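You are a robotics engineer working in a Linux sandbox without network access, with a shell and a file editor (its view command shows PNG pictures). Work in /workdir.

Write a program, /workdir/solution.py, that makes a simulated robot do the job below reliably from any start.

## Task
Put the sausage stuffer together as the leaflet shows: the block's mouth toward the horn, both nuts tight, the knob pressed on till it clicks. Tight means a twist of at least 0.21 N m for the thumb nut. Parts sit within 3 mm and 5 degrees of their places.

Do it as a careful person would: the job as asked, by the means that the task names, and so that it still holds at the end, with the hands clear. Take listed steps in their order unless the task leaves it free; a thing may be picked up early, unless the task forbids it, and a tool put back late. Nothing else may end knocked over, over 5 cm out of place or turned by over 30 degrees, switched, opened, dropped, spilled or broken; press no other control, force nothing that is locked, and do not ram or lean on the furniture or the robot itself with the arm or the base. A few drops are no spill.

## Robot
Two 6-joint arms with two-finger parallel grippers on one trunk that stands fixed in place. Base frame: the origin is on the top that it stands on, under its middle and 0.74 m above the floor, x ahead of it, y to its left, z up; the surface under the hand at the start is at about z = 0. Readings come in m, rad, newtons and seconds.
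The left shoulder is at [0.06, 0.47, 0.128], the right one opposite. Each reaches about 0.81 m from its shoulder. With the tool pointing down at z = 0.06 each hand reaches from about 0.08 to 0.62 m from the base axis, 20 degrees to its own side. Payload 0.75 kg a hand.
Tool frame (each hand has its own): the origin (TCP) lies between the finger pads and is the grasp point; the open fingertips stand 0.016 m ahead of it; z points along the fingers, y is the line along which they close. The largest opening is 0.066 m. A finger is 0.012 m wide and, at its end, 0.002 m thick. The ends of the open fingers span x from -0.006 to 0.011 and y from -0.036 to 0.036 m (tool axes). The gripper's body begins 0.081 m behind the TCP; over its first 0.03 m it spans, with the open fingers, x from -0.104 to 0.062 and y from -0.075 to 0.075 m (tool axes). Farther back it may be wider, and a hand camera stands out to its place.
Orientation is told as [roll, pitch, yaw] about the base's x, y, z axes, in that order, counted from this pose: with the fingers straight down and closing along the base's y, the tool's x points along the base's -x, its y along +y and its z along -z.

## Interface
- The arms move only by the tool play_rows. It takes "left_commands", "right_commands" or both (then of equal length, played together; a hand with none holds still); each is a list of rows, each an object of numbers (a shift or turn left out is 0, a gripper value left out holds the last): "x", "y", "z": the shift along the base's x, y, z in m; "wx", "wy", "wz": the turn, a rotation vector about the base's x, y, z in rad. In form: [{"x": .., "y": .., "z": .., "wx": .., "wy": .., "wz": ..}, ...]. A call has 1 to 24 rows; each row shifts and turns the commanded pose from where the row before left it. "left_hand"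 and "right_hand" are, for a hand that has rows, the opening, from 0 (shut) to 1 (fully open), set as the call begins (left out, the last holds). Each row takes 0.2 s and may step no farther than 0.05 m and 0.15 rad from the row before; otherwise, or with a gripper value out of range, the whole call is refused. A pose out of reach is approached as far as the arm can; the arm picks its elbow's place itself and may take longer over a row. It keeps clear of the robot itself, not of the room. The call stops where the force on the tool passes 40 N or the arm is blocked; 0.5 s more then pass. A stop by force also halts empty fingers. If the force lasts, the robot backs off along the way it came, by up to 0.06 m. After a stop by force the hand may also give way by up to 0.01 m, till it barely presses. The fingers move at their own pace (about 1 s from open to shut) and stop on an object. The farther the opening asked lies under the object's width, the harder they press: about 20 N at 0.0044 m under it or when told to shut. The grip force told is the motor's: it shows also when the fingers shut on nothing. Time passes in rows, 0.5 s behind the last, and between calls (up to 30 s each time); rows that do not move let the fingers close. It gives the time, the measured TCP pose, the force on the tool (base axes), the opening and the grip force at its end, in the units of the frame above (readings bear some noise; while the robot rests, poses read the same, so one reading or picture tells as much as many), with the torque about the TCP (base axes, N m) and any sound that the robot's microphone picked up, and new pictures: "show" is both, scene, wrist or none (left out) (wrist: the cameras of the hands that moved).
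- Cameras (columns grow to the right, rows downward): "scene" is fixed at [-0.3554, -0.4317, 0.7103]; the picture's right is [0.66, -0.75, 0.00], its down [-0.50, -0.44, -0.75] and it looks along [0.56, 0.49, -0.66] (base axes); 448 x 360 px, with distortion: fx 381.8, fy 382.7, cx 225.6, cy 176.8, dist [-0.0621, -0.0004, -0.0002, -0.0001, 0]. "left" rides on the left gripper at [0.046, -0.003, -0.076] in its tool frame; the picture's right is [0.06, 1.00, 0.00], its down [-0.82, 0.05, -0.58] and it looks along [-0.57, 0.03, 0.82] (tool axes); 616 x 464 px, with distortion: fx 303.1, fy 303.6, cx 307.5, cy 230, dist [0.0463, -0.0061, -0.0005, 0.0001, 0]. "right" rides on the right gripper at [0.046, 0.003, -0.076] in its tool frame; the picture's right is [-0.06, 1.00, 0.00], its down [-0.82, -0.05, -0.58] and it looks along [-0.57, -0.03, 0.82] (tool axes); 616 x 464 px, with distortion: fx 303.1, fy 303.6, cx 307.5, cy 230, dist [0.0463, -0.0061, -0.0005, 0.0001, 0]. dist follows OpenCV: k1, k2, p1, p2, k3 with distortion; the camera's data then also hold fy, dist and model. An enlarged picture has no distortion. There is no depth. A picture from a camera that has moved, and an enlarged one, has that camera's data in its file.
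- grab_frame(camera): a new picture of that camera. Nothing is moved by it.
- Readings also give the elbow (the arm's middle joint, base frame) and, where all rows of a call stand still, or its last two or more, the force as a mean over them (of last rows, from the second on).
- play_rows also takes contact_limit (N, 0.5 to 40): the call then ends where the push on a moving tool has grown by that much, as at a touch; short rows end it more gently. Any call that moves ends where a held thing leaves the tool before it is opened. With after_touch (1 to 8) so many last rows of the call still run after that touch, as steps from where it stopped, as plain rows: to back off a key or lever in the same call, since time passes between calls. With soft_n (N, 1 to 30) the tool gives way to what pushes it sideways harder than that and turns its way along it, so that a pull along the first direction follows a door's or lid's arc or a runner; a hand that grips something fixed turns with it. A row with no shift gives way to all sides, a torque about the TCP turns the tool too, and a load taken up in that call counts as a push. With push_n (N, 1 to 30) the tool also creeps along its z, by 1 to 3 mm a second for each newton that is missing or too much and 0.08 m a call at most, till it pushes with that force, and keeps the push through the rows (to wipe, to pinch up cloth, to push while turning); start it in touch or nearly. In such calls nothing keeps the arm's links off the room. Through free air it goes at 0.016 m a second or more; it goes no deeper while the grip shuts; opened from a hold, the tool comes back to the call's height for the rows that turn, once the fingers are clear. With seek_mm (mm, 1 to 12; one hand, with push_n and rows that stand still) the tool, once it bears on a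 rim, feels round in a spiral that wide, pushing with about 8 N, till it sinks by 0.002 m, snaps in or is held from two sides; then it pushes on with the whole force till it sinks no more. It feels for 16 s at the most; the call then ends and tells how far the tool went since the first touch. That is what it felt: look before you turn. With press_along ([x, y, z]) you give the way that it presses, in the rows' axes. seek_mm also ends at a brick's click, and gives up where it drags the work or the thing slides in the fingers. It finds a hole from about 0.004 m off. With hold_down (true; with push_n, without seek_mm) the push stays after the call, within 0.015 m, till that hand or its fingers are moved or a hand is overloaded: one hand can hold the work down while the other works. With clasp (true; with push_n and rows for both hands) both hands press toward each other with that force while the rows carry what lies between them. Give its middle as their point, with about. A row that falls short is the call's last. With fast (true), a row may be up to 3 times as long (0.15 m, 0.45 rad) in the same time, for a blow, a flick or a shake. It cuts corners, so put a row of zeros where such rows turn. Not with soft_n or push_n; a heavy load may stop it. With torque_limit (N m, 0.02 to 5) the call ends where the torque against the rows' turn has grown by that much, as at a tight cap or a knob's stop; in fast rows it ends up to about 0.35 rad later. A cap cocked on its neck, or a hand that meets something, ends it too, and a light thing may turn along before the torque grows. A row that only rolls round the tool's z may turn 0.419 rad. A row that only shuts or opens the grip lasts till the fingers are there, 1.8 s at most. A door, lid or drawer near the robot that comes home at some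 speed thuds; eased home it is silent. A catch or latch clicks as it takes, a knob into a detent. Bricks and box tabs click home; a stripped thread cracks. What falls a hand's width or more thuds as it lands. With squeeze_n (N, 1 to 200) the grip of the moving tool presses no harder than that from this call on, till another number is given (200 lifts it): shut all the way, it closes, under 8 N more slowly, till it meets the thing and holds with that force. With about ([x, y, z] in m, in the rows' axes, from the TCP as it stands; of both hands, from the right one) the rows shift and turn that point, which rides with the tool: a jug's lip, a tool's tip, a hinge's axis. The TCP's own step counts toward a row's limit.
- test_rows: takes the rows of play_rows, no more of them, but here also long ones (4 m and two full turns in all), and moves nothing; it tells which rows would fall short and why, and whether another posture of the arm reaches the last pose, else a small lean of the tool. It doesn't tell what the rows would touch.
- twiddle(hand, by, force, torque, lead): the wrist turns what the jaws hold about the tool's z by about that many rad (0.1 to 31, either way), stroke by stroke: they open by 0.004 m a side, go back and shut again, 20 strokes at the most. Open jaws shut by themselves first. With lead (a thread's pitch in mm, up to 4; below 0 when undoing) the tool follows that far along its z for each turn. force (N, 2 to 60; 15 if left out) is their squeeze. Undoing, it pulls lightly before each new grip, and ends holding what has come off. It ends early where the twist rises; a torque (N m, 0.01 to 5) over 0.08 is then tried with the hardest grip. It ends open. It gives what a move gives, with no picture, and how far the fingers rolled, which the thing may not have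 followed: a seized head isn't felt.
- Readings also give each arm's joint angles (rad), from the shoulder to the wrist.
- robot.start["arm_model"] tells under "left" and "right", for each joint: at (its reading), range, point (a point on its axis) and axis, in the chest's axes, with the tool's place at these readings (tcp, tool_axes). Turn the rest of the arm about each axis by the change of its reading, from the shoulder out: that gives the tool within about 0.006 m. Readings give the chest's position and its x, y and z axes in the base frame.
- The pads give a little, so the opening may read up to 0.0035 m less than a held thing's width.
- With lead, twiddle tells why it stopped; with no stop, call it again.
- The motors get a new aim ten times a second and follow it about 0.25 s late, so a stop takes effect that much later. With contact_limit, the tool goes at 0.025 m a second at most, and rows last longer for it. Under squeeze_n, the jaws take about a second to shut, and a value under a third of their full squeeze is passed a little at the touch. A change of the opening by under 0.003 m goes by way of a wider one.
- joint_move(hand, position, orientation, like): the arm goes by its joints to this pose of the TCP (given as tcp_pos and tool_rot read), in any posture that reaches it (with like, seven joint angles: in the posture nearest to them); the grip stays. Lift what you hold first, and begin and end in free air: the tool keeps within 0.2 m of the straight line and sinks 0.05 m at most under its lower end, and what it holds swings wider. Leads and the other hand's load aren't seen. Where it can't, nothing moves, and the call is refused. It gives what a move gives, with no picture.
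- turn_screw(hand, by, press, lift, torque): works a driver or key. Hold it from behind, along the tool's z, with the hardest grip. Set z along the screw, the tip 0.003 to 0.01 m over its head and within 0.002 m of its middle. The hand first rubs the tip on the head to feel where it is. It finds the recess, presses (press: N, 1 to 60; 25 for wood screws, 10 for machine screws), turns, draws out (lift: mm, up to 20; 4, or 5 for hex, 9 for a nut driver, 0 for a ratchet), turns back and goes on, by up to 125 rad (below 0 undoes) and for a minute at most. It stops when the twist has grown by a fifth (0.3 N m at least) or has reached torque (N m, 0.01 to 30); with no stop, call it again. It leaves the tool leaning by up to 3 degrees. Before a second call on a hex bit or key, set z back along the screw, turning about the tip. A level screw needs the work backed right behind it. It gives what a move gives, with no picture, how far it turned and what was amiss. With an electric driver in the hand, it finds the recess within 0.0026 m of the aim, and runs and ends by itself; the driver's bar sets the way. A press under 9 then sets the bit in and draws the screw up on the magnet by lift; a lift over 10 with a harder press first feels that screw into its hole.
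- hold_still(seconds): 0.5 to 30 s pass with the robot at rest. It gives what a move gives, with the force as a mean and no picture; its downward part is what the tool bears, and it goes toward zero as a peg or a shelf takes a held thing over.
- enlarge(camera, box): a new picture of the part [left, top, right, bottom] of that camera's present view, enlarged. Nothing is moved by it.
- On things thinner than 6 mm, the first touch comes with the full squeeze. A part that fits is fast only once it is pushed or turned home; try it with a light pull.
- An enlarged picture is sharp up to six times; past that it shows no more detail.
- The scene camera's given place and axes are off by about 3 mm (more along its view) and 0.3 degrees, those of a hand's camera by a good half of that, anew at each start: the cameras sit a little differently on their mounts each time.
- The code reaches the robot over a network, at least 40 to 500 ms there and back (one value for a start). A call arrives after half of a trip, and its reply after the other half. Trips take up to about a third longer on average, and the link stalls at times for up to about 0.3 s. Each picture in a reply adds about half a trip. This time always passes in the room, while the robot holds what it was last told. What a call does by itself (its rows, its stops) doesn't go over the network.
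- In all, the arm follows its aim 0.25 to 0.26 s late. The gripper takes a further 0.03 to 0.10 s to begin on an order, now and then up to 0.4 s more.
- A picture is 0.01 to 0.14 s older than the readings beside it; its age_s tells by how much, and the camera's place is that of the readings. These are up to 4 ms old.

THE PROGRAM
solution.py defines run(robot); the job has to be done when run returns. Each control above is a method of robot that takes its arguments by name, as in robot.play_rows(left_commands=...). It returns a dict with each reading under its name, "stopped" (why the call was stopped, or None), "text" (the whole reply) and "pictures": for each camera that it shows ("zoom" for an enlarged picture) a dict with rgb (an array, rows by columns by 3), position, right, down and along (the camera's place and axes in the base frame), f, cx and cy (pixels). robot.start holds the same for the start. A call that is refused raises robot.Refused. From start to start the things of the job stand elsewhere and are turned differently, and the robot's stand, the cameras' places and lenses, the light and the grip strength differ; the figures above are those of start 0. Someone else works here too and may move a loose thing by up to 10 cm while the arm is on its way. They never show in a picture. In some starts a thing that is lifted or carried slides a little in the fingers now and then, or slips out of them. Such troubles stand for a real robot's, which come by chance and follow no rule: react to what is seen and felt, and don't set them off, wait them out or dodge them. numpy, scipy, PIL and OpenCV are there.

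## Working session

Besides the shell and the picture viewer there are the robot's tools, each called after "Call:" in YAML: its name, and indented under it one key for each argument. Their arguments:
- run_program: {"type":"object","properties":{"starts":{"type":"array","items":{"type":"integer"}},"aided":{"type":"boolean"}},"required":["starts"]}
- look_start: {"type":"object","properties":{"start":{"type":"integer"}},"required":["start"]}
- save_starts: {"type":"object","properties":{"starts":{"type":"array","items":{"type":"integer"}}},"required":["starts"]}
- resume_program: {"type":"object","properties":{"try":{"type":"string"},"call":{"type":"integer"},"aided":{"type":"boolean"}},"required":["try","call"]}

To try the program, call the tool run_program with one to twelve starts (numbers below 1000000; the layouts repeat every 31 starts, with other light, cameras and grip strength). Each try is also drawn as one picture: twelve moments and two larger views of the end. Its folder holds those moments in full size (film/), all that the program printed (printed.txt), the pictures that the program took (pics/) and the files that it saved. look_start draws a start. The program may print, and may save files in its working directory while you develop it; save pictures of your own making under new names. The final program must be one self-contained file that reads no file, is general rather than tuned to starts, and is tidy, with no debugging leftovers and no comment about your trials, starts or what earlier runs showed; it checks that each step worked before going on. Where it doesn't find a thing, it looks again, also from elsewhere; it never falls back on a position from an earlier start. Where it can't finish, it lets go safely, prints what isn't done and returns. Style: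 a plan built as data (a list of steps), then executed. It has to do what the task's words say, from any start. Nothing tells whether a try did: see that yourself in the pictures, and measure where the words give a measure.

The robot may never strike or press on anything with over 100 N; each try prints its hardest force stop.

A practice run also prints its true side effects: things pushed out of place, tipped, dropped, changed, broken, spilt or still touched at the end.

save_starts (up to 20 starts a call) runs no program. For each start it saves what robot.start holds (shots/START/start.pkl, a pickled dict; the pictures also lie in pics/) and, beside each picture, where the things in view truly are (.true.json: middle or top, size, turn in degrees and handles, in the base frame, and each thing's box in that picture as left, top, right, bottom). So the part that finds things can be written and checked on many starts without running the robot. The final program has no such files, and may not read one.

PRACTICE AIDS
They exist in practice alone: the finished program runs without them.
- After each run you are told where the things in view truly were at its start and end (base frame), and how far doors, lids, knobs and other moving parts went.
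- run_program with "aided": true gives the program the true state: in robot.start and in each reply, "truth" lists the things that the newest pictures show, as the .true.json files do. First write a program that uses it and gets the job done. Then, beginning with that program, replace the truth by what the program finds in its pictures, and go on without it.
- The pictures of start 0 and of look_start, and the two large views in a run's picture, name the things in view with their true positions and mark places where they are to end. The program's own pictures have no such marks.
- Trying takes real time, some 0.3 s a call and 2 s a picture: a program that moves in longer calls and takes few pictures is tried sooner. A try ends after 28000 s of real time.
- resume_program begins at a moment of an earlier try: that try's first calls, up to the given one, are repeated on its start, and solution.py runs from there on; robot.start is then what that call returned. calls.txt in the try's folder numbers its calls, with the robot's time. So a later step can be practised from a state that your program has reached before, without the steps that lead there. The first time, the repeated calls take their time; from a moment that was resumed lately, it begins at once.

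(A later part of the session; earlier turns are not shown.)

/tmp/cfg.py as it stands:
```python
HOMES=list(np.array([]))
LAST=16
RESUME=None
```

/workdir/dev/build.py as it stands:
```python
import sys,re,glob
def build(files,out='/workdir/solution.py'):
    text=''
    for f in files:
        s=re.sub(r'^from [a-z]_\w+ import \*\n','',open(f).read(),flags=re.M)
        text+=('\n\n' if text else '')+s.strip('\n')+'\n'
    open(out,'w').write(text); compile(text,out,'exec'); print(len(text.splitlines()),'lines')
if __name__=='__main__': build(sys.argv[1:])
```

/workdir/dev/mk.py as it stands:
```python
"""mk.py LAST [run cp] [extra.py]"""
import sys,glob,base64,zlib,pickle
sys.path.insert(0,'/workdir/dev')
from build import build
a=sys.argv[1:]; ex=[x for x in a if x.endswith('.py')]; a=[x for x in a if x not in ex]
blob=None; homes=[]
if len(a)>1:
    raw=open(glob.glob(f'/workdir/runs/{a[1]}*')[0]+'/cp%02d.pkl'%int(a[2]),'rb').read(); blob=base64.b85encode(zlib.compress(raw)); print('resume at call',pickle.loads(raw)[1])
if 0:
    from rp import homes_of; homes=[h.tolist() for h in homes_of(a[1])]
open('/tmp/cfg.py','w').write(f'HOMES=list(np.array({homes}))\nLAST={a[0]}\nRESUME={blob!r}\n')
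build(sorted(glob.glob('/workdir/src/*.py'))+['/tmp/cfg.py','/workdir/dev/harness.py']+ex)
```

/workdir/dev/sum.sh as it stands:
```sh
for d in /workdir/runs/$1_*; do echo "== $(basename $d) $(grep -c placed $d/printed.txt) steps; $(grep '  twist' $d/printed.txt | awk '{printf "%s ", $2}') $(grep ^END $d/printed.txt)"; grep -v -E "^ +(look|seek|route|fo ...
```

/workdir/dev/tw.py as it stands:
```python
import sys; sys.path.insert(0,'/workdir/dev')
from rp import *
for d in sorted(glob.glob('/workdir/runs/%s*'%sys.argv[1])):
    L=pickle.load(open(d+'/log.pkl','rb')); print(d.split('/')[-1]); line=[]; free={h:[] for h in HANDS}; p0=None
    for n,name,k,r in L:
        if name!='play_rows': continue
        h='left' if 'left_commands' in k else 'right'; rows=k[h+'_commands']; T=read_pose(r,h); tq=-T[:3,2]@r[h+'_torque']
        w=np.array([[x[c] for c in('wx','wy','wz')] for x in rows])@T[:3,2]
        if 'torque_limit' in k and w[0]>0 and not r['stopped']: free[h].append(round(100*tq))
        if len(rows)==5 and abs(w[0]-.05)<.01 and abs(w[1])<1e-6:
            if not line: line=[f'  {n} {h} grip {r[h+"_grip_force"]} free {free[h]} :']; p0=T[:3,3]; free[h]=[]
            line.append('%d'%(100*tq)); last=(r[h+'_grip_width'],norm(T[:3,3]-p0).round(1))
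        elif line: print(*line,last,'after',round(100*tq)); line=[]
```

```bash
cd /workdir && python3 dev/mk.py 16
```

```text
2521 lines
```

Call:
run_program:
  starts: [1024,1058,1090,1124,1156,1189,1221,1253,1285,1317,1349,1381]

```text
start 1024: the program ran to its end; ended at 1227 s after 700 calls; force stops 0; side effects: none; picture: runs/041_start1024/film.png
truly, at the start (base frame, m): stuffer base middle [0.185, 0.016, 0.1], turned -70.0 degrees; outlet block middle [0.075, 0.215, 0.031], turned 0.0 degrees; stuffing horn middle [0.064, -0.224, 0.027], turned -3.0 degrees; stuffer barrel middle [0.202, 0.325, 0.06], turned -90.0 degrees; plunger middle [0.202, 0.215, 0.098], turned -90.0 degrees; barrel lid middle [0.08, 0.325, 0.023], turned -90.0 degrees; spacer sleeve middle [0.245, -0.165, 0.04], turned -93.0 degrees; spacer sleeve middle [0.241, -0.23, 0.04], turned -93.0 degrees; cross bar middle [0.12, -0.234, 0.024], turned -93.0 degrees; guide bush middle [0.238, -0.3, 0.021], turned -93.0 degrees; thumb nut middle [0.185, -0.162, 0.019], turned 87.0 degrees; thumb nut middle [0.181, -0.227, 0.019], turned 87.0 degrees; palm knob middle [0.175, -0.297, 0.031], turned 87.0 degrees; sausage stuffer leaflet middle [0.422, 0.002, 0.133], turned -97.0 degrees; fittings board middle [0.156, -0.236, 0.014], turned -93.0 degrees; blue dish cloth middle [0.331, -0.522, 0.019], its own corners [[0.221, -0.568, 0.006], [0.315, -0.485, 0.001], [0.454, -0.451, 0.001], [0.329, -0.577, 0.001]], 34% lying open
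truly, at the end (base frame, m): stuffer base middle [0.185, 0.016, 0.1], turned -70.0 degrees; outlet block middle [0.202, 0.022, 0.037], turned -70.0 degrees; stuffing horn middle [0.139, 0.0, 0.035], turned -70.0 degrees; stuffer barrel middle [0.202, 0.022, 0.1], turned -113.0 degrees; plunger middle [0.202, 0.022, 0.146], turned -100.0 degrees; barrel lid middle [0.201, 0.022, 0.157], turned -85.0 degrees; spacer sleeve middle [0.181, 0.083, 0.14], turned 155.0 degrees; spacer sleeve middle [0.224, -0.038, 0.14], turned -73.0 degrees; cross bar middle [0.202, 0.022, 0.177], turned -71.0 degrees; guide bush middle [0.202, 0.022, 0.184], turned -16.0 degrees; thumb nut middle [0.18, 0.083, 0.192], turned 99.0 degrees; thumb nut middle [0.224, -0.038, 0.192], turned 105.0 degrees; palm knob middle [0.202, 0.022, 0.239], turned 109.0 degrees; sausage stuffer leaflet middle [0.422, 0.002, 0.133], turned -97.0 degrees; fittings board middle [0.156, -0.236, 0.014], turned -93.0 degrees; barrel board middle [0.14, 0.27, 0.005], turned -90.0 degrees

start 1058: the program ran to its end; ended at 1073 s after 688 calls; force stops 0; side effects: none; picture: runs/041_start1058/film.png
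truly, at the start (base frame, m): stuffer base middle [0.171, 0.001, 0.1], turned -88.0 degrees; outlet block middle [0.075, 0.215, 0.031], turned 0.0 degrees; stuffing horn middle [0.071, -0.233, 0.027], turned 2.0 degrees; stuffer barrel middle [0.202, 0.325, 0.06], turned -90.0 degrees; plunger middle [0.202, 0.215, 0.098], turned -90.0 degrees; barrel lid middle [0.08, 0.325, 0.023], turned -90.0 degrees; spacer sleeve middle [0.245, -0.157, 0.04], turned -88.0 degrees; spacer sleeve middle [0.248, -0.222, 0.04], turned -88.0 degrees; cross bar middle [0.127, -0.237, 0.024], turned -88.0 degrees; guide bush middle [0.251, -0.292, 0.021], turned -88.0 degrees; thumb nut middle [0.185, -0.159, 0.019], turned 92.0 degrees; thumb nut middle [0.188, -0.224, 0.019], turned 92.0 degrees; palm knob middle [0.188, -0.294, 0.031], turned 92.0 degrees; sausage stuffer leaflet middle [0.42, -0.006, 0.133], turned -85.0 degrees; fittings board middle [0.163, -0.235, 0.014], turned -88.0 degrees; barrel board middle [0.14, 0.27, 0.005], turned -90.0 degrees
truly, at the end (base frame, m): stuffer base middle [0.171, 0.001, 0.1], turned -88.0 degrees; outlet block middle [0.19, 0.002, 0.037], turned -88.0 degrees; stuffing horn middle [0.123, -0.001, 0.035], turned -88.0 degrees; stuffer barrel middle [0.19, 0.002, 0.1], turned -118.0 degrees; plunger middle [0.19, 0.002, 0.146], turned -103.0 degrees; barrel lid middle [0.19, 0.003, 0.157], turned 167.0 degrees; spacer sleeve middle [0.187, 0.066, 0.14], turned 109.0 degrees; spacer sleeve middle [0.192, -0.062, 0.14], turned -69.0 degrees; cross bar middle [0.19, 0.003, 0.177], turned -88.0 degrees; guide bush middle [0.19, 0.002, 0.184], turned -44.0 degrees; thumb nut middle [0.187, 0.066, 0.192], turned -147.0 degrees; thumb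 nut middle [0.192, -0.062, 0.192], turned 87.0 degrees; palm knob middle [0.19, 0.002, 0.239], turned 110.0 degrees; sausage stuffer leaflet middle [0.42, -0.006, 0.133], turned -85.0 degrees; fittings board middle [0.163, -0.236, 0.014], turned -88.0 degrees; barrel board middle [0.14, 0.27, 0.005], turned -90.0 degrees

start 1090: the program ran to its end; ended at 1028 s after 677 calls; force stops 0; side effects: none; picture: runs/041_start1090/film.png
truly, at the start (base frame, m): stuffer base middle [0.165, 0.033, 0.1], turned -92.0 degrees; outlet block middle [0.075, 0.215, 0.031], turned 0.0 degrees; stuffing horn middle [0.065, -0.246, 0.027], turned 5.0 degrees; stuffer barrel middle [0.202, 0.325, 0.06], turned -90.0 degrees; plunger middle [0.202, 0.215, 0.098], turned -90.0 degrees; barrel lid middle [0.08, 0.325, 0.023], turned -90.0 degrees; spacer sleeve middle [0.236, -0.163, 0.04], turned -85.0 degrees; spacer sleeve middle [0.241, -0.228, 0.04], turned -85.0 degrees; cross bar middle [0.121, -0.248, 0.024], turned -85.0 degrees; guide bush middle [0.247, -0.298, 0.021], turned -85.0 degrees; thumb nut middle [0.176, -0.168, 0.019], turned 95.0 degrees; thumb nut middle [0.181, -0.233, 0.019], turned 95.0 degrees; palm knob middle [0.184, -0.303, 0.031], turned 95.0 degrees; sausage stuffer leaflet middle [0.422, 0.014, 0.133], turned -85.0 degrees; fittings board middle [0.157, -0.245, 0.014], turned -85.0 degrees; blue dish cloth middle [0.331, -0.522, 0.019], its own corners [[0.221, -0.568, 0.006], [0.315, -0.485, 0.001], [0.454, -0.451, 0.001], [0.329, -0.577, 0.001]], 34% lying open
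truly, at the end (base frame, m): stuffer base middle [0.166, 0.033, 0.1], turned -93.0 degrees; outlet block middle [0.185, 0.032, 0.037], turned -93.0 degrees; stuffing horn middle [0.118, 0.035, 0.035], turned -93.0 degrees; stuffer barrel middle [0.185, 0.031, 0.1], turned -107.0 degrees; plunger middle [0.185, 0.031, 0.146], turned -108.0 degrees; barrel lid middle [0.185, 0.032, 0.157], turned -92.0 degrees; spacer sleeve middle [0.187, 0.096, 0.14], turned 70.0 degrees; spacer sleeve middle [0.182, -0.032, 0.14], turned -56.0 degrees; cross bar middle [0.185, 0.032, 0.177], turned -93.0 degrees; guide bush middle [0.185, 0.031, 0.184], turned -48.0 degrees; thumb nut middle [0.187, 0.096, 0.192], turned 70.0 degrees; thumb nut middle [0.181, -0.032, 0.192], turned 24.0 degrees; palm knob middle [0.186, 0.031, 0.239], turned 121.0 degrees; sausage stuffer leaflet middle [0.422, 0.014, 0.133], turned -85.0 degrees; fittings board middle [0.157, -0.245, 0.014], turned -85.0 degrees; barrel board middle [0.14, 0.27, 0.005], turned -90.0 degrees

start 1124: the program ran to its end; ended at 1088 s after 689 calls; force stops 0; side effects: none; picture: runs/041_start1124/film.png
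truly, at the start (base frame, m): stuffer base middle [0.162, 0.017, 0.1], turned -97.0 degrees; outlet block middle [0.075, 0.215, 0.031], turned 0.0 degrees; stuffing horn middle [0.057, -0.231, 0.027], turned -1.0 degrees; stuffer barrel middle [0.202, 0.325, 0.06], turned -90.0 degrees; plunger middle [0.202, 0.215, 0.098], turned -90.0 degrees; barrel lid middle [0.08, 0.325, 0.023], turned -90.0 degrees; spacer sleeve middle [0.236, -0.165, 0.04], turned -91.0 degrees; spacer sleeve middle [0.234, -0.23, 0.04], turned -91.0 degrees; cross bar middle [0.113, -0.238, 0.024], turned -91.0 degrees; guide bush middle [0.233, -0.3, 0.021], turned -91.0 degrees; thumb nut middle [0.176, -0.164, 0.019], turned 89.0 degrees; thumb nut middle [0.174, -0.229, 0.019], turned 89.0 degrees; palm knob middle [0.17, -0.299, 0.031], turned 89.0 degrees; sausage stuffer leaflet middle [0.4, 0.126, 0.133], turned -93.0 degrees; blue dish cloth middle [0.331, -0.522, 0.019], its own corners [[0.221, -0.568, 0.006], [0.315, -0.485, 0.001], [0.454, -0.451, 0.001], [0.329, -0.576, 0.001]], 34% lying open; fittings board middle [0.149, -0.239, 0.014], turned -91.0 degrees
truly, at the end (base frame, m): stuffer base middle [0.162, 0.016, 0.1], turned -97.0 degrees; outlet block middle [0.181, 0.014, 0.037], turned -97.0 degrees; stuffing horn middle [0.115, 0.023, 0.035], turned -97.0 degrees; stuffer barrel middle [0.181, 0.013, 0.1], turned -110.0 degrees; plunger middle [0.181, 0.013, 0.146], turned -97.0 degrees; barrel lid middle [0.181, 0.014, 0.157], turned -82.0 degrees; spacer sleeve middle [0.189, 0.078, 0.14], turned 131.0 degrees; spacer sleeve middle [0.172, -0.05, 0.14], turned -66.0 degrees; cross bar middle [0.181, 0.014, 0.177], turned -97.0 degrees; guide bush middle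 [0.182, 0.014, 0.184], turned -43.0 degrees; thumb nut middle [0.188, 0.078, 0.192], turned 15.0 degrees; thumb nut middle [0.172, -0.049, 0.192], turned 18.0 degrees; palm knob middle [0.181, 0.013, 0.239], turned 112.0 degrees; fittings board middle [0.149, -0.239, 0.014], turned -91.0 degrees; barrel board middle [0.14, 0.27, 0.005], turned -90.0 degrees; sausage stuffer leaflet middle [0.4, 0.126, 0.133], turned -93.0 degrees

start 1156: the program ran to its end; ended at 1244 s after 822 calls; force stops 0; side effects: none; picture: runs/041_start1156/film.png
truly, at the start (base frame, m): stuffer base middle [0.174, 0.026, 0.1], turned -112.0 degrees; outlet block middle [0.075, 0.215, 0.031], turned 0.0 degrees; stuffing horn middle [0.063, -0.231, 0.027], turned 2.0 degrees; stuffer barrel middle [0.202, 0.325, 0.06], turned -90.0 degrees; plunger middle [0.202, 0.215, 0.098], turned -90.0 degrees; barrel lid middle [0.08, 0.325, 0.023], turned -90.0 degrees; spacer sleeve middle [0.237, -0.156, 0.04], turned -88.0 degrees; spacer sleeve middle [0.239, -0.221, 0.04], turned -88.0 degrees; cross bar middle [0.119, -0.235, 0.024], turned -88.0 degrees; guide bush middle [0.242, -0.291, 0.021], turned -88.0 degrees; thumb nut middle [0.177, -0.158, 0.019], turned 92.0 degrees; thumb nut middle [0.179, -0.223, 0.019], turned 92.0 degrees; palm knob middle [0.179, -0.293, 0.031], turned 92.0 degrees; sausage stuffer leaflet middle [0.408, -0.058, 0.133], turned -91.0 degrees; fittings board middle [0.155, -0.234, 0.014], turned -88.0 degrees; barrel board middle [0.14, 0.27, 0.005], turned -90.0 degrees
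truly, at the end (base frame, m): stuffer base middle [0.175, 0.025, 0.1], turned -113.0 degrees; outlet block middle [0.192, 0.018, 0.037], turned -113.0 degrees; stuffing horn middle [0.13, 0.044, 0.035], turned -113.0 degrees; stuffer barrel middle [0.192, 0.017, 0.1], turned -110.0 degrees; plunger middle [0.193, 0.018, 0.146], turned -98.0 degrees; barrel lid middle [0.193, 0.018, 0.157], turned -83.0 degrees; spacer sleeve middle [0.217, 0.077, 0.14], turned 167.0 degrees; spacer sleeve middle [0.167, -0.041, 0.14], turned -67.0 degrees; cross bar middle [0.193, 0.018, 0.177], turned -113.0 degrees; guide bush middle [0.193, 0.017, 0.184], turned -68.0 degrees; thumb nut middle [0.217, 0.077, 0.192], turned 62.0 degrees; thumb nut middle [0.167, -0.041, 0.192], turned 18.0 degrees; palm knob middle [0.193, 0.018, 0.239], turned 114.0 degrees; sausage stuffer leaflet middle [0.408, -0.058, 0.133], turned -91.0 degrees; fittings board middle [0.155, -0.234, 0.014], turned -88.0 degrees; barrel board middle [0.14, 0.27, 0.005], turned -90.0 degrees

start 1189: the program ran to its end; ended at 942 s after 685 calls; force stops 0; side effects: none; picture: runs/041_start1189/film.png
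truly, at the start (base frame, m): stuffer base middle [0.203, 0.007, 0.1], turned -83.0 degrees; outlet block middle [0.075, 0.215, 0.031], turned 0.0 degrees; stuffing horn middle [0.054, -0.226, 0.027], turned -2.0 degrees; stuffer barrel middle [0.202, 0.325, 0.06], turned -90.0 degrees; plunger middle [0.202, 0.215, 0.098], turned -90.0 degrees; barrel lid middle [0.08, 0.325, 0.023], turned -90.0 degrees; spacer sleeve middle [0.234, -0.164, 0.04], turned -92.0 degrees; spacer sleeve middle [0.231, -0.229, 0.04], turned -92.0 degrees; cross bar middle [0.11, -0.234, 0.024], turned -92.0 degrees; guide bush middle [0.228, -0.299, 0.021], turned -92.0 degrees; thumb nut middle [0.174, -0.162, 0.019], turned 88.0 degrees; thumb nut middle [0.171, -0.227, 0.019], turned 88.0 degrees; palm knob middle [0.166, -0.297, 0.031], turned 88.0 degrees; sausage stuffer leaflet middle [0.414, 0.039, 0.133], turned -90.0 degrees; fittings board middle [0.146, -0.236, 0.014], turned -92.0 degrees; blue dish cloth middle [0.331, -0.522, 0.019], its own corners [[0.221, -0.568, 0.006], [0.315, -0.485, 0.001], [0.454, -0.451, 0.001], [0.329, -0.576, 0.001]], 34% lying open
truly, at the end (base frame, m): stuffer base middle [0.203, 0.007, 0.1], turned -84.0 degrees; outlet block middle [0.221, 0.009, 0.037], turned -84.0 degrees; stuffing horn middle [0.156, 0.002, 0.035], turned -84.0 degrees; stuffer barrel middle [0.222, 0.008, 0.1], turned -130.0 degrees; plunger middle [0.222, 0.009, 0.146], turned -98.0 degrees; barrel lid middle [0.222, 0.008, 0.157], turned 67.0 degrees; spacer sleeve middle [0.214, 0.072, 0.14], turned 144.0 degrees; spacer sleeve middle [0.228, -0.055, 0.14], turned -85.0 degrees; cross bar middle [0.221, 0.009, 0.177], turned -84.0 degrees; guide bush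 middle [0.222, 0.008, 0.184], turned -39.0 degrees; thumb nut middle [0.214, 0.072, 0.192], turned 12.0 degrees; thumb nut middle [0.228, -0.055, 0.192], turned 25.0 degrees; palm knob middle [0.222, 0.008, 0.239], turned 95.0 degrees; sausage stuffer leaflet middle [0.414, 0.039, 0.133], turned -90.0 degrees; fittings board middle [0.146, -0.236, 0.014], turned -92.0 degrees; barrel board middle [0.14, 0.27, 0.005], turned -90.0 degrees

start 1221: the program ran to its end; ended at 1115 s after 774 calls; force stops 0; side effects: none; picture: runs/041_start1221/film.png
truly, at the start (base frame, m): stuffer base middle [0.16, 0.027, 0.1], turned -70.0 degrees; outlet block middle [0.075, 0.215, 0.031], turned 0.0 degrees; stuffing horn middle [0.072, -0.214, 0.027], turned -6.0 degrees; stuffer barrel middle [0.202, 0.325, 0.06], turned -90.0 degrees; plunger middle [0.202, 0.215, 0.098], turned -90.0 degrees; barrel lid middle [0.08, 0.325, 0.023], turned -90.0 degrees; spacer sleeve middle [0.256, -0.165, 0.04], turned -96.0 degrees; spacer sleeve middle [0.249, -0.229, 0.04], turned -96.0 degrees; cross bar middle [0.127, -0.226, 0.024], turned -96.0 degrees; guide bush middle [0.241, -0.299, 0.021], turned -96.0 degrees; thumb nut middle [0.196, -0.158, 0.019], turned 84.0 degrees; thumb nut middle [0.189, -0.223, 0.019], turned 84.0 degrees; palm knob middle [0.179, -0.292, 0.031], turned 84.0 degrees; sausage stuffer leaflet middle [0.411, 0.036, 0.133], turned -89.0 degrees; fittings board middle [0.163, -0.23, 0.014], turned -96.0 degrees; blue dish cloth middle [0.331, -0.522, 0.019], its own corners [[0.221, -0.568, 0.006], [0.315, -0.485, 0.001], [0.454, -0.451, 0.001], [0.329, -0.577, 0.001]], 34% lying open
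truly, at the end (base frame, m): stuffer base middle [0.16, 0.027, 0.1], turned -70.0 degrees; outlet block middle [0.177, 0.033, 0.037], turned -70.0 degrees; stuffing horn middle [0.116, 0.011, 0.035], turned 20.0 degrees; stuffer barrel middle [0.178, 0.033, 0.1], turned -131.0 degrees; plunger middle [0.178, 0.033, 0.146], turned -100.0 degrees; barrel lid middle [0.178, 0.033, 0.157], turned -85.0 degrees; spacer sleeve middle [0.157, 0.093, 0.14], turned -130.0 degrees; spacer sleeve middle [0.199, -0.027, 0.14], turned -76.0 degrees; cross bar middle [0.178, 0.034, 0.177], turned 110.0 degrees; guide bush middle [0.178, 0.033, 0.184], turned -116.0 degrees; thumb nut middle [0.156, 0.093, 0.192], turned 79.0 degrees; thumb nut middle [0.199, -0.027, 0.192], turned 65.0 degrees; palm knob middle [0.178, 0.033, 0.239], turned 103.0 degrees; sausage stuffer leaflet middle [0.411, 0.036, 0.133], turned -89.0 degrees; fittings board middle [0.163, -0.23, 0.014], turned -96.0 degrees; barrel board middle [0.14, 0.27, 0.005], turned -90.0 degrees

start 1253: the program ran to its end; ended at 989 s after 671 calls; force stops 0; side effects: none; picture: runs/041_start1253/film.png
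truly, at the start (base frame, m): stuffer base middle [0.195, 0.0, 0.1], turned -99.0 degrees; outlet block middle [0.076, 0.203, 0.031], turned 0.0 degrees; stuffing horn middle [0.05, -0.215, 0.027], turned -6.0 degrees; stuffer barrel middle [0.203, 0.313, 0.06], turned -90.0 degrees; plunger middle [0.203, 0.203, 0.098], turned -90.0 degrees; barrel lid middle [0.081, 0.313, 0.023], turned -90.0 degrees; spacer sleeve middle [0.233, -0.165, 0.04], turned -96.0 degrees; spacer sleeve middle [0.226, -0.23, 0.04], turned -96.0 degrees; cross bar middle [0.105, -0.227, 0.024], turned -96.0 degrees; guide bush middle [0.219, -0.3, 0.021], turned -96.0 degrees; thumb nut middle [0.173, -0.159, 0.019], turned 84.0 degrees; thumb nut middle [0.167, -0.224, 0.019], turned 84.0 degrees; palm knob middle [0.156, -0.293, 0.031], turned 84.0 degrees; red napkin middle [0.351, 0.56, 0.013], its own corners [[0.419, 0.544, 0.001], [0.426, 0.624, 0.011], [0.249, 0.539, 0.001], [0.358, 0.46, 0.002]], 35% lying open; blue dish cloth middle [0.331, -0.522, 0.019], its own corners [[0.221, -0.568, 0.006], [0.315, -0.485, 0.001], [0.454, -0.451, 0.001], [0.329, -0.576, 0.001]], 34% lying open; fittings board middle [0.141, -0.231, 0.014], turned -96.0 degrees
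truly, at the end (base frame, m): stuffer base middle [0.195, 0.0, 0.1], turned -99.0 degrees; outlet block middle [0.213, -0.003, 0.037], turned -99.0 degrees; stuffing horn middle [0.148, 0.008, 0.035], turned -99.0 degrees; stuffer barrel middle [0.214, -0.003, 0.1], turned -114.0 degrees; plunger middle [0.214, -0.003, 0.146], turned -99.0 degrees; barrel lid middle [0.214, -0.003, 0.157], turned -69.0 degrees; spacer sleeve middle [0.223, 0.06, 0.14], turned -89.0 degrees; spacer sleeve middle [0.203, -0.065, 0.14], turned -75.0 degrees; cross bar middle [0.214, -0.002, 0.177], turned -99.0 degrees; guide bush middle [0.215, -0.003, 0.184], turned -54.0 degrees; thumb nut middle [0.203, -0.066, 0.192], turned -38.0 degrees; thumb nut middle [0.223, 0.06, 0.192], turned 65.0 degrees; palm knob middle [0.214, -0.003, 0.239], turned 91.0 degrees; sausage stuffer leaflet middle [0.421, 0.03, 0.133], turned -86.0 degrees; fittings board middle [0.14, -0.232, 0.014], turned -96.0 degrees; barrel board middle [0.141, 0.258, 0.005], turned -90.0 degrees

start 1285: the program ran to its end; ended at 1036 s after 671 calls; force stops 0; side effects: none; picture: runs/041_start1285/film.png
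truly, at the start (base frame, m): stuffer base middle [0.186, 0.014, 0.1], turned -98.0 degrees; outlet block middle [0.075, 0.215, 0.031], turned 0.0 degrees; stuffing horn middle [0.08, -0.228, 0.027], turned -1.0 degrees; stuffer barrel middle [0.202, 0.325, 0.06], turned -90.0 degrees; plunger middle [0.202, 0.215, 0.098], turned -90.0 degrees; barrel lid middle [0.08, 0.325, 0.023], turned -90.0 degrees; spacer sleeve middle [0.259, -0.163, 0.04], turned -91.0 degrees; spacer sleeve middle [0.257, -0.228, 0.04], turned -91.0 degrees; cross bar middle [0.136, -0.236, 0.024], turned -91.0 degrees; guide bush middle [0.256, -0.298, 0.021], turned -91.0 degrees; thumb nut middle [0.199, -0.162, 0.019], turned 89.0 degrees; thumb nut middle [0.197, -0.227, 0.019], turned 89.0 degrees; palm knob middle [0.193, -0.297, 0.031], turned 89.0 degrees; sausage stuffer leaflet middle [0.409, 0.031, 0.133], turned -89.0 degrees; fittings board middle [0.172, -0.236, 0.014], turned -91.0 degrees; barrel board middle [0.14, 0.27, 0.005], turned -90.0 degrees
truly, at the end (base frame, m): stuffer base middle [0.186, 0.014, 0.1], turned -98.0 degrees; outlet block middle [0.205, 0.012, 0.037], turned -98.0 degrees; stuffing horn middle [0.139, 0.022, 0.035], turned -98.0 degrees; stuffer barrel middle [0.206, 0.012, 0.1], turned -113.0 degrees; plunger middle [0.205, 0.013, 0.146], turned -98.0 degrees; barrel lid middle [0.205, 0.012, 0.157], turned -173.0 degrees; spacer sleeve middle [0.214, 0.075, 0.14], turned -80.0 degrees; spacer sleeve middle [0.195, -0.052, 0.14], turned -69.0 degrees; cross bar middle [0.205, 0.012, 0.177], turned -98.0 degrees; guide bush middle [0.205, 0.013, 0.184], turned -54.0 degrees; thumb nut middle [0.214, 0.075, 0.192], turned 10.0 degrees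; thumb nut middle [0.196, -0.052, 0.192], turned 29.0 degrees; palm knob middle [0.205, 0.013, 0.239], turned 111.0 degrees; fittings board middle [0.172, -0.236, 0.014], turned -91.0 degrees; sausage stuffer leaflet middle [0.409, 0.031, 0.133], turned -89.0 degrees; barrel board middle [0.14, 0.27, 0.005], turned -90.0 degrees

start 1317: the program ran to its end; ended at 1135 s after 714 calls; force stops 0; side effects: none; picture: runs/041_start1317/film.png
truly, at the start (base frame, m): stuffer base middle [0.179, 0.018, 0.1], turned -126.0 degrees; outlet block middle [0.075, 0.215, 0.031], turned 0.0 degrees; stuffing horn middle [0.048, -0.223, 0.027], turned 0.0 degrees; stuffer barrel middle [0.202, 0.325, 0.06], turned -90.0 degrees; plunger middle [0.202, 0.215, 0.098], turned -90.0 degrees; barrel lid middle [0.08, 0.325, 0.023], turned -90.0 degrees; spacer sleeve middle [0.225, -0.155, 0.04], turned -90.0 degrees; spacer sleeve middle [0.225, -0.22, 0.04], turned -90.0 degrees; cross bar middle [0.104, -0.23, 0.024], turned -90.0 degrees; guide bush middle [0.225, -0.29, 0.021], turned -90.0 degrees; thumb nut middle [0.165, -0.155, 0.019], turned 90.0 degrees; thumb nut middle [0.165, -0.22, 0.019], turned 90.0 degrees; palm knob middle [0.162, -0.29, 0.031], turned 90.0 degrees; sausage stuffer leaflet middle [0.421, 0.057, 0.133], turned -89.0 degrees; blue dish cloth middle [0.331, -0.522, 0.019], its own corners [[0.221, -0.568, 0.006], [0.315, -0.485, 0.001], [0.454, -0.451, 0.001], [0.329, -0.576, 0.001]], 34% lying open; barrel board middle [0.14, 0.27, 0.005], turned -90.0 degrees
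truly, at the end (base frame, m): stuffer base middle [0.179, 0.018, 0.1], turned -126.0 degrees; outlet block middle [0.194, 0.007, 0.037], turned -126.0 degrees; stuffing horn middle [0.14, 0.047, 0.035], turned -126.0 degrees; stuffer barrel middle [0.195, 0.006, 0.1], turned -110.0 degrees; plunger middle [0.195, 0.007, 0.146], turned -111.0 degrees; barrel lid middle [0.195, 0.007, 0.157], turned 145.0 degrees; spacer sleeve middle [0.232, 0.06, 0.14], turned 85.0 degrees; spacer sleeve middle [0.157, -0.044, 0.14], turned -65.0 degrees; cross bar middle [0.195, 0.007, 0.177], turned -126.0 degrees; guide bush middle [0.195, 0.007, 0.184], turned -67.0 degrees; thumb nut middle [0.157, -0.045, 0.192], turned 77.0 degrees; thumb nut middle [0.232, 0.059, 0.192], turned 18.0 degrees; palm knob middle [0.195, 0.007, 0.239], turned 99.0 degrees; sausage stuffer leaflet middle [0.421, 0.057, 0.133], turned -89.0 degrees; fittings board middle [0.14, -0.23, 0.014], turned -90.0 degrees; barrel board middle [0.14, 0.27, 0.005], turned -90.0 degrees

start 1349: the program ran to its end; ended at 974 s after 685 calls; force stops 0; side effects: none; picture: runs/041_start1349/film.png
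truly, at the start (base frame, m): stuffer base middle [0.18, 0.046, 0.1], turned -95.0 degrees; outlet block middle [0.075, 0.215, 0.031], turned 0.0 degrees; stuffing horn middle [0.052, -0.23, 0.027], turned -2.0 degrees; stuffer barrel middle [0.202, 0.325, 0.06], turned -90.0 degrees; plunger middle [0.202, 0.215, 0.098], turned -90.0 degrees; barrel lid middle [0.08, 0.325, 0.023], turned -90.0 degrees; spacer sleeve middle [0.231, -0.169, 0.04], turned -92.0 degrees; spacer sleeve middle [0.229, -0.234, 0.04], turned -92.0 degrees; cross bar middle [0.107, -0.239, 0.024], turned -92.0 degrees; guide bush middle [0.226, -0.304, 0.021], turned -92.0 degrees; thumb nut middle [0.171, -0.166, 0.019], turned 88.0 degrees; thumb nut middle [0.169, -0.231, 0.019], turned 88.0 degrees; palm knob middle [0.163, -0.301, 0.031], turned 88.0 degrees; sausage stuffer leaflet middle [0.415, 0.051, 0.133], turned -86.0 degrees; fittings board middle [0.143, -0.24, 0.014], turned -92.0 degrees; blue dish cloth middle [0.331, -0.522, 0.019], its own corners [[0.221, -0.568, 0.006], [0.315, -0.485, 0.001], [0.454, -0.451, 0.001], [0.329, -0.576, 0.001]], 34% lying open
truly, at the end (base frame, m): stuffer base middle [0.18, 0.046, 0.1], turned -95.0 degrees; outlet block middle [0.199, 0.044, 0.037], turned -95.0 degrees; stuffing horn middle [0.132, 0.051, 0.035], turned -95.0 degrees; stuffer barrel middle [0.199, 0.044, 0.1], turned -127.0 degrees; plunger middle [0.199, 0.045, 0.146], turned -95.0 degrees; barrel lid middle [0.199, 0.045, 0.157], turned -80.0 degrees; spacer sleeve middle [0.205, 0.108, 0.14], turned -94.0 degrees; spacer sleeve middle [0.193, -0.019, 0.14], turned -82.0 degrees; cross bar middle [0.199, 0.045, 0.177], turned -96.0 degrees; guide bush middle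 [0.199, 0.045, 0.184], turned -40.0 degrees; thumb nut middle [0.205, 0.108, 0.192], turned 46.0 degrees; thumb nut middle [0.192, -0.02, 0.192], turned 74.0 degrees; palm knob middle [0.2, 0.045, 0.239], turned 98.0 degrees; sausage stuffer leaflet middle [0.415, 0.051, 0.133], turned -86.0 degrees; barrel board middle [0.14, 0.27, 0.005], turned -90.0 degrees; fittings board middle [0.143, -0.241, 0.014], turned -92.0 degrees

start 1381: the program ran to its end; ended at 1152 s after 721 calls; force stops 0; side effects: none; picture: runs/041_start1381/film.png
truly, at the start (base frame, m): stuffer base middle [0.184, 0.031, 0.1], turned -91.0 degrees; outlet block middle [0.077, 0.217, 0.031], turned 0.0 degrees; stuffing horn middle [0.074, -0.231, 0.027], turned 3.0 degrees; stuffer barrel middle [0.204, 0.327, 0.06], turned -90.0 degrees; plunger middle [0.204, 0.217, 0.098], turned -90.0 degrees; barrel lid middle [0.082, 0.327, 0.023], turned -90.0 degrees; spacer sleeve middle [0.248, -0.155, 0.04], turned -87.0 degrees; spacer sleeve middle [0.251, -0.22, 0.04], turned -87.0 degrees; cross bar middle [0.131, -0.235, 0.024], turned -87.0 degrees; guide bush middle [0.254, -0.29, 0.021], turned -87.0 degrees; thumb nut middle [0.188, -0.158, 0.019], turned 93.0 degrees; thumb nut middle [0.191, -0.222, 0.019], turned 93.0 degrees; palm knob middle [0.191, -0.293, 0.031], turned 93.0 degrees; sausage stuffer leaflet middle [0.414, 0.003, 0.133], turned -88.0 degrees; fittings board middle [0.167, -0.234, 0.014], turned -87.0 degrees; barrel board middle [0.142, 0.272, 0.005], turned -90.0 degrees
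truly, at the end (base frame, m): stuffer base middle [0.185, 0.031, 0.1], turned -91.0 degrees; outlet block middle [0.203, 0.031, 0.037], turned -91.0 degrees; stuffing horn middle [0.137, 0.032, 0.035], turned -91.0 degrees; stuffer barrel middle [0.203, 0.03, 0.1], turned -103.0 degrees; plunger middle [0.203, 0.03, 0.146], turned -106.0 degrees; barrel lid middle [0.203, 0.031, 0.157], turned -166.0 degrees; spacer sleeve middle [0.205, 0.094, 0.14], turned 126.0 degrees; spacer sleeve middle [0.201, -0.033, 0.14], turned -73.0 degrees; cross bar middle [0.203, 0.031, 0.177], turned -91.0 degrees; guide bush middle [0.203, 0.031, 0.184], turned -29.0 degrees; thumb nut middle [0.205, 0.095, 0.192], turned 10.0 degrees; thumb nut middle [0.202, -0.033, 0.192], turned 68.0 degrees; palm knob middle [0.203, 0.03, 0.239], turned 106.0 degrees; sausage stuffer leaflet middle [0.414, 0.003, 0.133], turned -88.0 degrees; fittings board middle [0.167, -0.234, 0.014], turned -87.0 degrees; barrel board middle [0.142, 0.272, 0.005], turned -90.0 degrees
```

```bash
cd /workdir && bash dev/sum.sh 041 150 12; cd dev; python3 tw.py 041 2>&1 | tail -26 | cut -c1-200
```

```text
== 041_start1024 15 steps; 0.37 0.39  END t 1222.7 cpu 282
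== 041_start1058 15 steps; 0.39 0.39  END t 1070.5 cpu 283
== 041_start1090 15 steps; 0.38 0.38  END t 1024.6 cpu 296
== 041_start1124 15 steps; 0.41 0.44  END t 1084.4 cpu 291
== 041_start1156 15 steps; 0.38 0.38  END t 1240.8 cpu 289
fit block: the block does not go in
== 041_start1189 15 steps; 0.41 0.4  END t 940.0 cpu 270
== 041_start1221 15 steps; 0.41 0.4  END t 1112.5 cpu 354
      ! 94 play_rows ['stopped in row 8 (right hand): the held thing left the tool; the commanded pose is now the measured one'] 
fit horn: the horn has slipped out of the fingers
    identify True horn [-0.0 -0.0 1.0 96.1 -81.1 18.3]
      ! 384 play_rows ['stopped in row 1 (right hand): the held thing left the tool; the commanded pose is now the measured one'] 
fit bush: the bush has slipped out of the fingers
    identify True bush [0.0 0.0 1.0 242.7 -300.2 10.4]
== 041_start1253 15 steps; 0.4 0.37  END t 987.1 cpu 310
== 041_start1285 15 steps; 0.38 0.37  END t 1033.0 cpu 280
== 041_start1317 15 steps; 0.41 0.43  END t 1131.6 cpu 269
== 041_start1349 15 steps; 0.4 0.38  END t 972.0 cpu 264
== 041_start1381 15 steps; 0.4 0.4  END t 1148.3 cpu 314
  493 right grip 33.1 free [3, 4, 4, 5, 2, 3, 6, 6] : 30 27 24 8 17 16 27 34 37 43 (0.0294, np.float64(0.7)) after -3
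  637 left grip 32.9 free [3, 0, 3, -1, 4, 6, 7] : 14 19 19 24 24 33 34 38 48 (0.0294, np.float64(1.0)) after -6
041_start1156
  634 right grip 33.2 free [7, 5, 5, 1, 3, 2, 6, 0] : 13 18 22 26 32 34 40 (0.0293, np.float64(0.5)) after -8
  773 left grip 33.0 free [5, 7, 4, 2, 2, 4, 7] : 27 28 29 37 38 (0.0293, np.float64(0.3)) after -9
041_start1189
  496 right grip 30.2 free [-1, 5, 4, 1, 3, 7, 5] : 27 33 38 42 (0.0295, np.float64(0.1)) after -4
  631 left grip 29.8 free [4, 3, 7, 4, 5, 1, 2] : 29 33 32 28 15 19 14 23 32 36 43 (0.0295, np.float64(0.6)) after -3
041_start1221
  575 right grip 33.5 free [1, 3, 2, 7, 8, 3, 5, 3] : 29 30 36 45 (0.0294, np.float64(0.5)) after -9
  721 left grip 32.7 free [4, 4, 4, 3, 4, 7, 2, 4] : 24 27 17 20 21 31 33 35 34 45 (0.0294, np.float64(0.7)) after -5
041_start1253
  485 right grip 31.9 free [5, 1, 1, 2, 4, 7, 1, 3] : 25 31 30 38 41 (0.03, np.float64(0.2)) after -10
  622 left grip 31.9 free [5, 5, 5, 1, 1, 5, -1, 3] : 23 29 36 34 40 (0.0295, np.float64(0.1)) after -4
041_start1285
  477 right grip 21.1 free [2, 2, 7, 1, 6, 4, 4, 5] : 24 29 30 32 37 38 (0.0303, np.float64(1.0)) after 0
  615 left grip 21.5 free [5, 5, 2, 0, 5, 6, 6, 4] : 24 20 2 12 14 25 22 32 35 32 38 34 37 33 (0.0303, np.float64(2.1)) after -10
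041_start1317
  519 right grip 33.4 free [6, 5, 4, 4, 8, 3, 4, 4] : 28 27 38 43 (0.0304, np.float64(0.1)) after -3
  663 left grip 32.8 free [3, 3, 4, 1, 5, 9, 7, 3] : 21 11 23 21 31 30 35 38 47 (0.0296, np.float64(0.7)) after -6
041_start1349
  498 right grip 26.0 free [1, 2, -1, 8, 4, 7, 6, 2] : 25 31 35 44 (0.0307, np.float64(0.0)) after -8
  637 left grip 26.2 free [3, 5, 4, 2, 6, 6, 5, 2] : 24 35 35 40 (0.0307, np.float64(0.0)) after 0
041_start1381
  522 right grip 33.2 free [2, 1, 2, 4, 1, 7, 5, 4] : 35 37 42 (0.0295, np.float64(0.0)) after -9
  666 left grip 33.0 free [5, -1, 3, 5, 5, 4, 5, 19] : 20 28 29 30 23 12 16 29 36 43 (0.0295, np.float64(0.7)) after -7
```

View /workdir/runs/041_start1221/film.png

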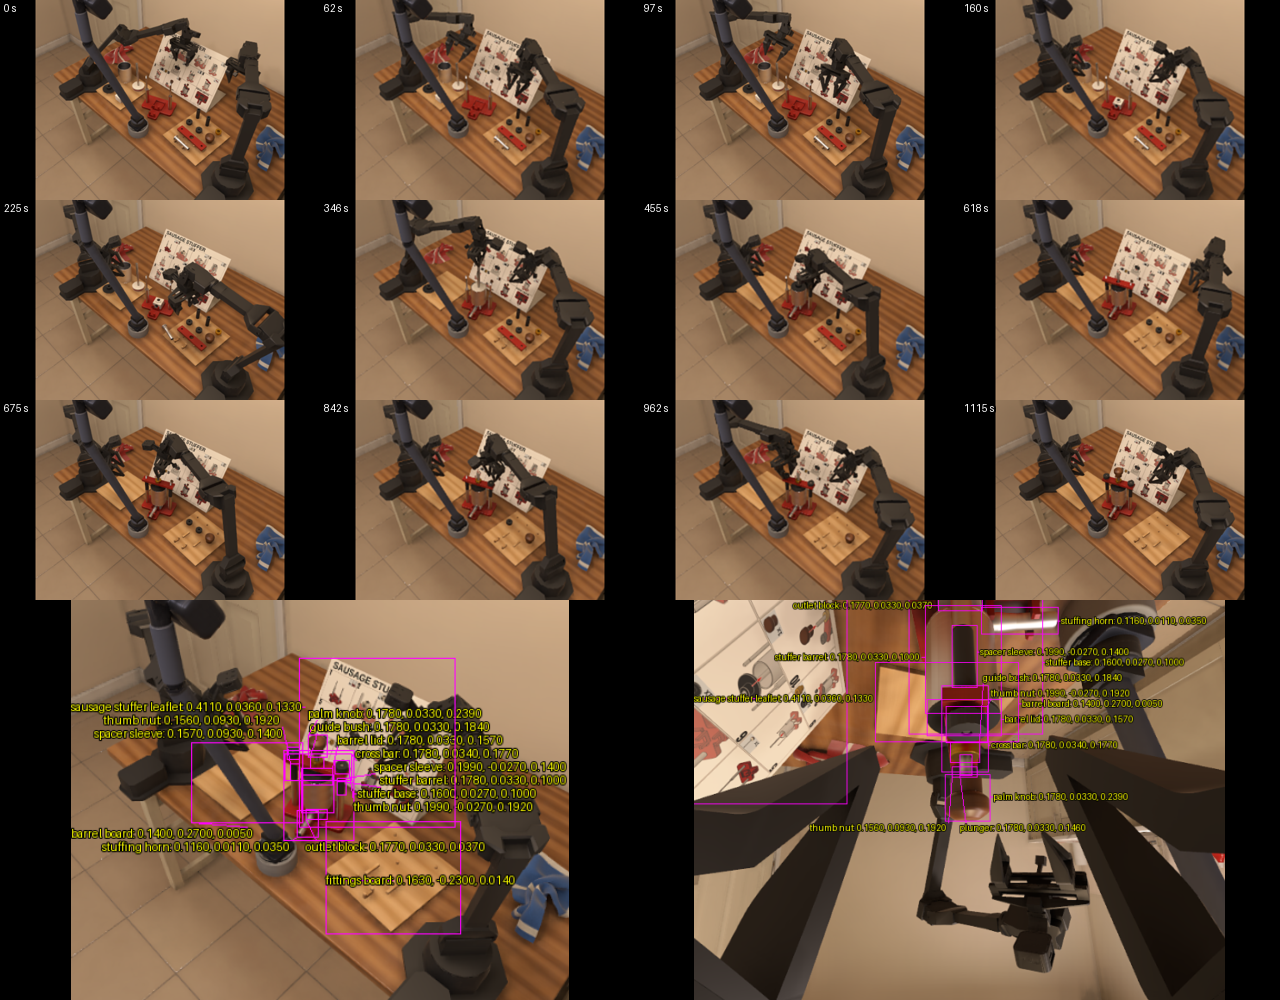

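```bash
cd /workdir && grep -v -E "^ +(route)" runs/041_start1156/printed.txt | awk '/STEP 1 /,/STEP 2/' > /tmp/b.txt; head -50 /tmp/b.txt | cut -c1-170; echo ...; grep -n -E "look|seek|fit block|grasp|placed" /tmp/b.txt | cut -c1-200 | tail -22; tail -22 /tmp/b.txt | cut -c1-170
```

```text
STEP 1 fit block
    look 42 s base 73/124 horn 32/35
      follow 43 err [-0.4 0.1 -0.0 0.1 -0.1 -0.3] w 66.1
    look 44 r base 82/238 barrel 45/43 lid 37/42
    grasp tilt 30 [0.0 -8.0 25.0] open 63 goal 0  left tries 0 cpu 1
      follow 45 err [-0.6 0.6 -1.1 0.3 -0.1 0.1] w 62.9
    seek block 0.92 [1.0 2.1 -0.0 -0.0 0.0 0.5]
    look 47 l base 97/57 block 97/169[0.1 -1.7 -0.1 -0.1 0.0 -0.3]
      follow 48 err [-0.7 1.2 0.4 0.1 0.2 0.3] w 62.9
    seek block 0.98 [0.2 0.3 -0.2 -0.0 -0.0 -0.0]
    look 49 l 
      nudge 50 z 42.9 err [0.6 -0.5 1.4] F [0.7 7.0 1.1] w 62.9
      nudge 51 z 41.8 err [-0.3 0.3 0.3] F [0.6 -1.2 4.3] w 62.9
      grip 52 0 45.199999999999996 33.2
      follow 53 err [0.1 -0.7 0.1 -0.3 -0.0 0.0] w 45.2
    seek block 0.95 [-0.9 0.3 -0.6 0.4 -0.5 -0.4]
    look 54 l base 99/17 block 92/135
    seek block 0.92 [-0.8 0.5 -1.2 0.9 -0.0 0.3]
    seek block 0.96 [-0.6 0.3 0.0 0.7 0.4 -0.8]
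    look 54 l base 99/17 block 94/135
    look 55 s base 84/376
      follow 56 err [-0.3 0.8 0.3 0.0 -0.2 0.1] w 45.2
      follow 57 err [-0.8 0.3 0.4 -0.1 0.0 -0.1] w 45.2
    seek block 0.98 [-1.9 1.3 -2.2 2.4 3.8 0.1]
    look 60 lrs base 95/332,92/471,86/376 block 99/135,99/167,88/48
      nudge 61 z 79.9 err [-0.7 0.4 0.9] F [0.0 -0.3 4.5] w 45.2
      nudge 62 z 78.8 err [0.6 -0.2 -0.1] F [0.8 2.7 1.5] w 45.2
      push  63 z 69.7 err [0.4 0.5 -0.3] F [0.2 -1.6 3.4] w 45.2
    lowered, left -0.3
      push  64 z 60.5 err [0.9 0.5 -0.3] F [-0.7 -1.1 4.6] w 45.2
    lowered, left 1.0
      nudge 65 z 58.3 err [-0.2 0.8 -0.2] F [-0.9 3.1 2.0] w 45.2
      nudge 66 z 58.1 err [-0.4 0.1 -0.4] F [0.6 5.2 -0.5] w 45.2
      push  67 z 54.8 err [-0.1 -1.0 5.4] F [-3.9 1.7 11.6] w 45.2
      push  68 z 54.9 err [-0.1 -1.0 5.4] F [-1.2 6.1 10.7] w 45.2
      push  69 z 54.8 err [-0.0 -1.0 8.2] F [-3.3 11.5 17.0] w 45.2
    lowered, left 5.4
      push  70 z 54.9 err [0.1 -0.7 5.5] F [-1.3 14.9 9.6] w 45.2
      push  71 z 54.8 err [0.0 -0.6 8.2] F [-1.9 11.5 14.3] w 45.2
    lowered, left 5.5
      push  72 z 54.7 err [-0.7 0.2 5.2] F [-3.0 -6.6 0.7] w 45.2
      push  73 z 54.5 err [-0.6 0.2 8.1] F [-5.7 10.2 17.4] w 45.2
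    lowered, left 5.2
      nudge 74 z 58.7 err [0.4 -0.8 0.2] F [-0.6 9.4 0.8] w 45.2
      nudge 75 z 57.7 err [0.6 0.6 -0.8] F [0.0 -12.5 -4.7] w 45.2
      nudge 76 z 58.0 err [0.7 0.6 -0.5] F [-0.3 -5.9 -5.8] w 45.2
      nudge 77 z 59.3 err [-0.0 -0.5 0.8] F [-0.1 -0.1 -5.8] w 45.2
      push  78 z 53.9 err [-1.4 -0.3 3.6] F [-1.7 3.0 9.6] w 45.2
      push  79 z 53.8 err [-1.3 -0.4 4.3] F [-4.0 15.4 9.8] w 45.2
      push  80 z 53.8 err [-1.4 -0.5 7.4] F [-5.0 16.5 13.7] w 45.2
...
19:    seek block 0.96 [-0.6 0.3 0.0 0.7 0.4 -0.8]
20:    look 54 l base 99/17 block 94/135
21:    look 55 s base 84/376
24:    seek block 0.98 [-1.9 1.3 -2.2 2.4 3.8 0.1]
25:    look 60 lrs base 95/332,92/471,86/376 block 99/135,99/167,88/48
59:    seek block 1.0 [-0.4 -0.2 -0.0 0.1 0.6 -0.1]
60:    look 88 lrs base 94/338,93/452,86/425 block 99/135,99/128,98/32
99:    seek block 0.99 [0.1 0.2 0.3 0.1 0.1 0.2]
100:    look 120 lrs base 94/338,93/453,88/425 block 99/135,99/130,99/34
139:    seek block 1.0 [0.3 -0.3 0.0 -0.2 -0.7 -0.1]
140:    look 152 lrs base 94/340,92/455,89/426 block 99/135,99/127,99/34
152:fit block: the block does not go in
154:    look 163 s base 81/288 block 50/23
155:    look 164 s base 81/288 block 44/23
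157:    look 166 r base 83/202 block 41/53 barrel 39/43
160:    seek block 0.99 [-0.3 0.3 -0.2 0.4 0.5 0.2]
161:    look 171 lrs base 96/294,91/467,87/377 block 99/135,99/168,95/42
195:    seek block 1.0 [-0.3 -0.1 0.5 -0.1 0.3 0.2]
196:    look 199 lrs base 94/340,90/457,89/426 block 99/141,99/146,97/34
229:    seek block 0.87 [0.7 0.0 -0.4 1.2 0.8 -0.0]
230:    look 228 lrs base 91/392,92/536,86/429 block 90/172,89/163,75/78[0.2 -0.9 -0.1 -0.8 -0.2 -0.2]
231:  placed block [0.3 0.3 15.5]
      nudge 212 z 58.2 err [0.4 -0.3 0.5] F [-0.5 3.7 1.6] w 45.2
      push  213 z 53.6 err [-1.6 -0.6 4.4] F [-2.1 1.8 10.0] w 45.2
      push  214 z 53.6 err [-1.6 -0.6 4.9] F [-2.6 -0.8 12.1] w 45.2
      push  215 z 53.5 err [-1.7 -0.4 7.8] F [-4.4 2.1 15.5] w 45.2
    lowered, left 4.9
      push  216 z 53.7 err [-1.8 -0.1 5.0] F [-1.4 12.1 8.7] w 45.2
      push  217 z 53.6 err [-1.8 0.0 7.6] F [-1.4 12.6 12.7] w 45.2
    lowered, left 5.0
      push  218 z 52.4 err [-1.8 0.8 3.7] F [-2.8 -7.6 0.8] w 45.2
      push  219 z 50.2 err [-1.8 0.7 1.5] F [-2.6 8.4 6.6] w 45.2
    lowered, left 1.5
      push  220 z 48.4 err [-0.8 0.4 3.2] F [-1.2 13.8 5.3] w 45.2
      push  221 z 48.3 err [-0.8 0.5 3.1] F [-2.7 0.7 9.6] w 45.2
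      push  222 z 48.2 err [-0.8 0.4 6.0] F [-2.5 10.0 12.6] w 45.2
    lowered, left 3.1
      grip 224 58 58.0 0.1
      follow 225 err [0.2 0.4 -0.3 0.4 0.1 0.1] w 58.0
    seek block 0.87 [0.7 0.0 -0.4 1.2 0.8 -0.0]
    look 228 lrs base 91/392,92/536,86/429 block 90/172,89/163,75/78[0.2 -0.9 -0.1 -0.8 -0.2 -0.2]
  placed block [0.3 0.3 15.5]
CHECKPOINT 2 call 228 t 325.6 cpu 86
STEP 2 fit horn
```

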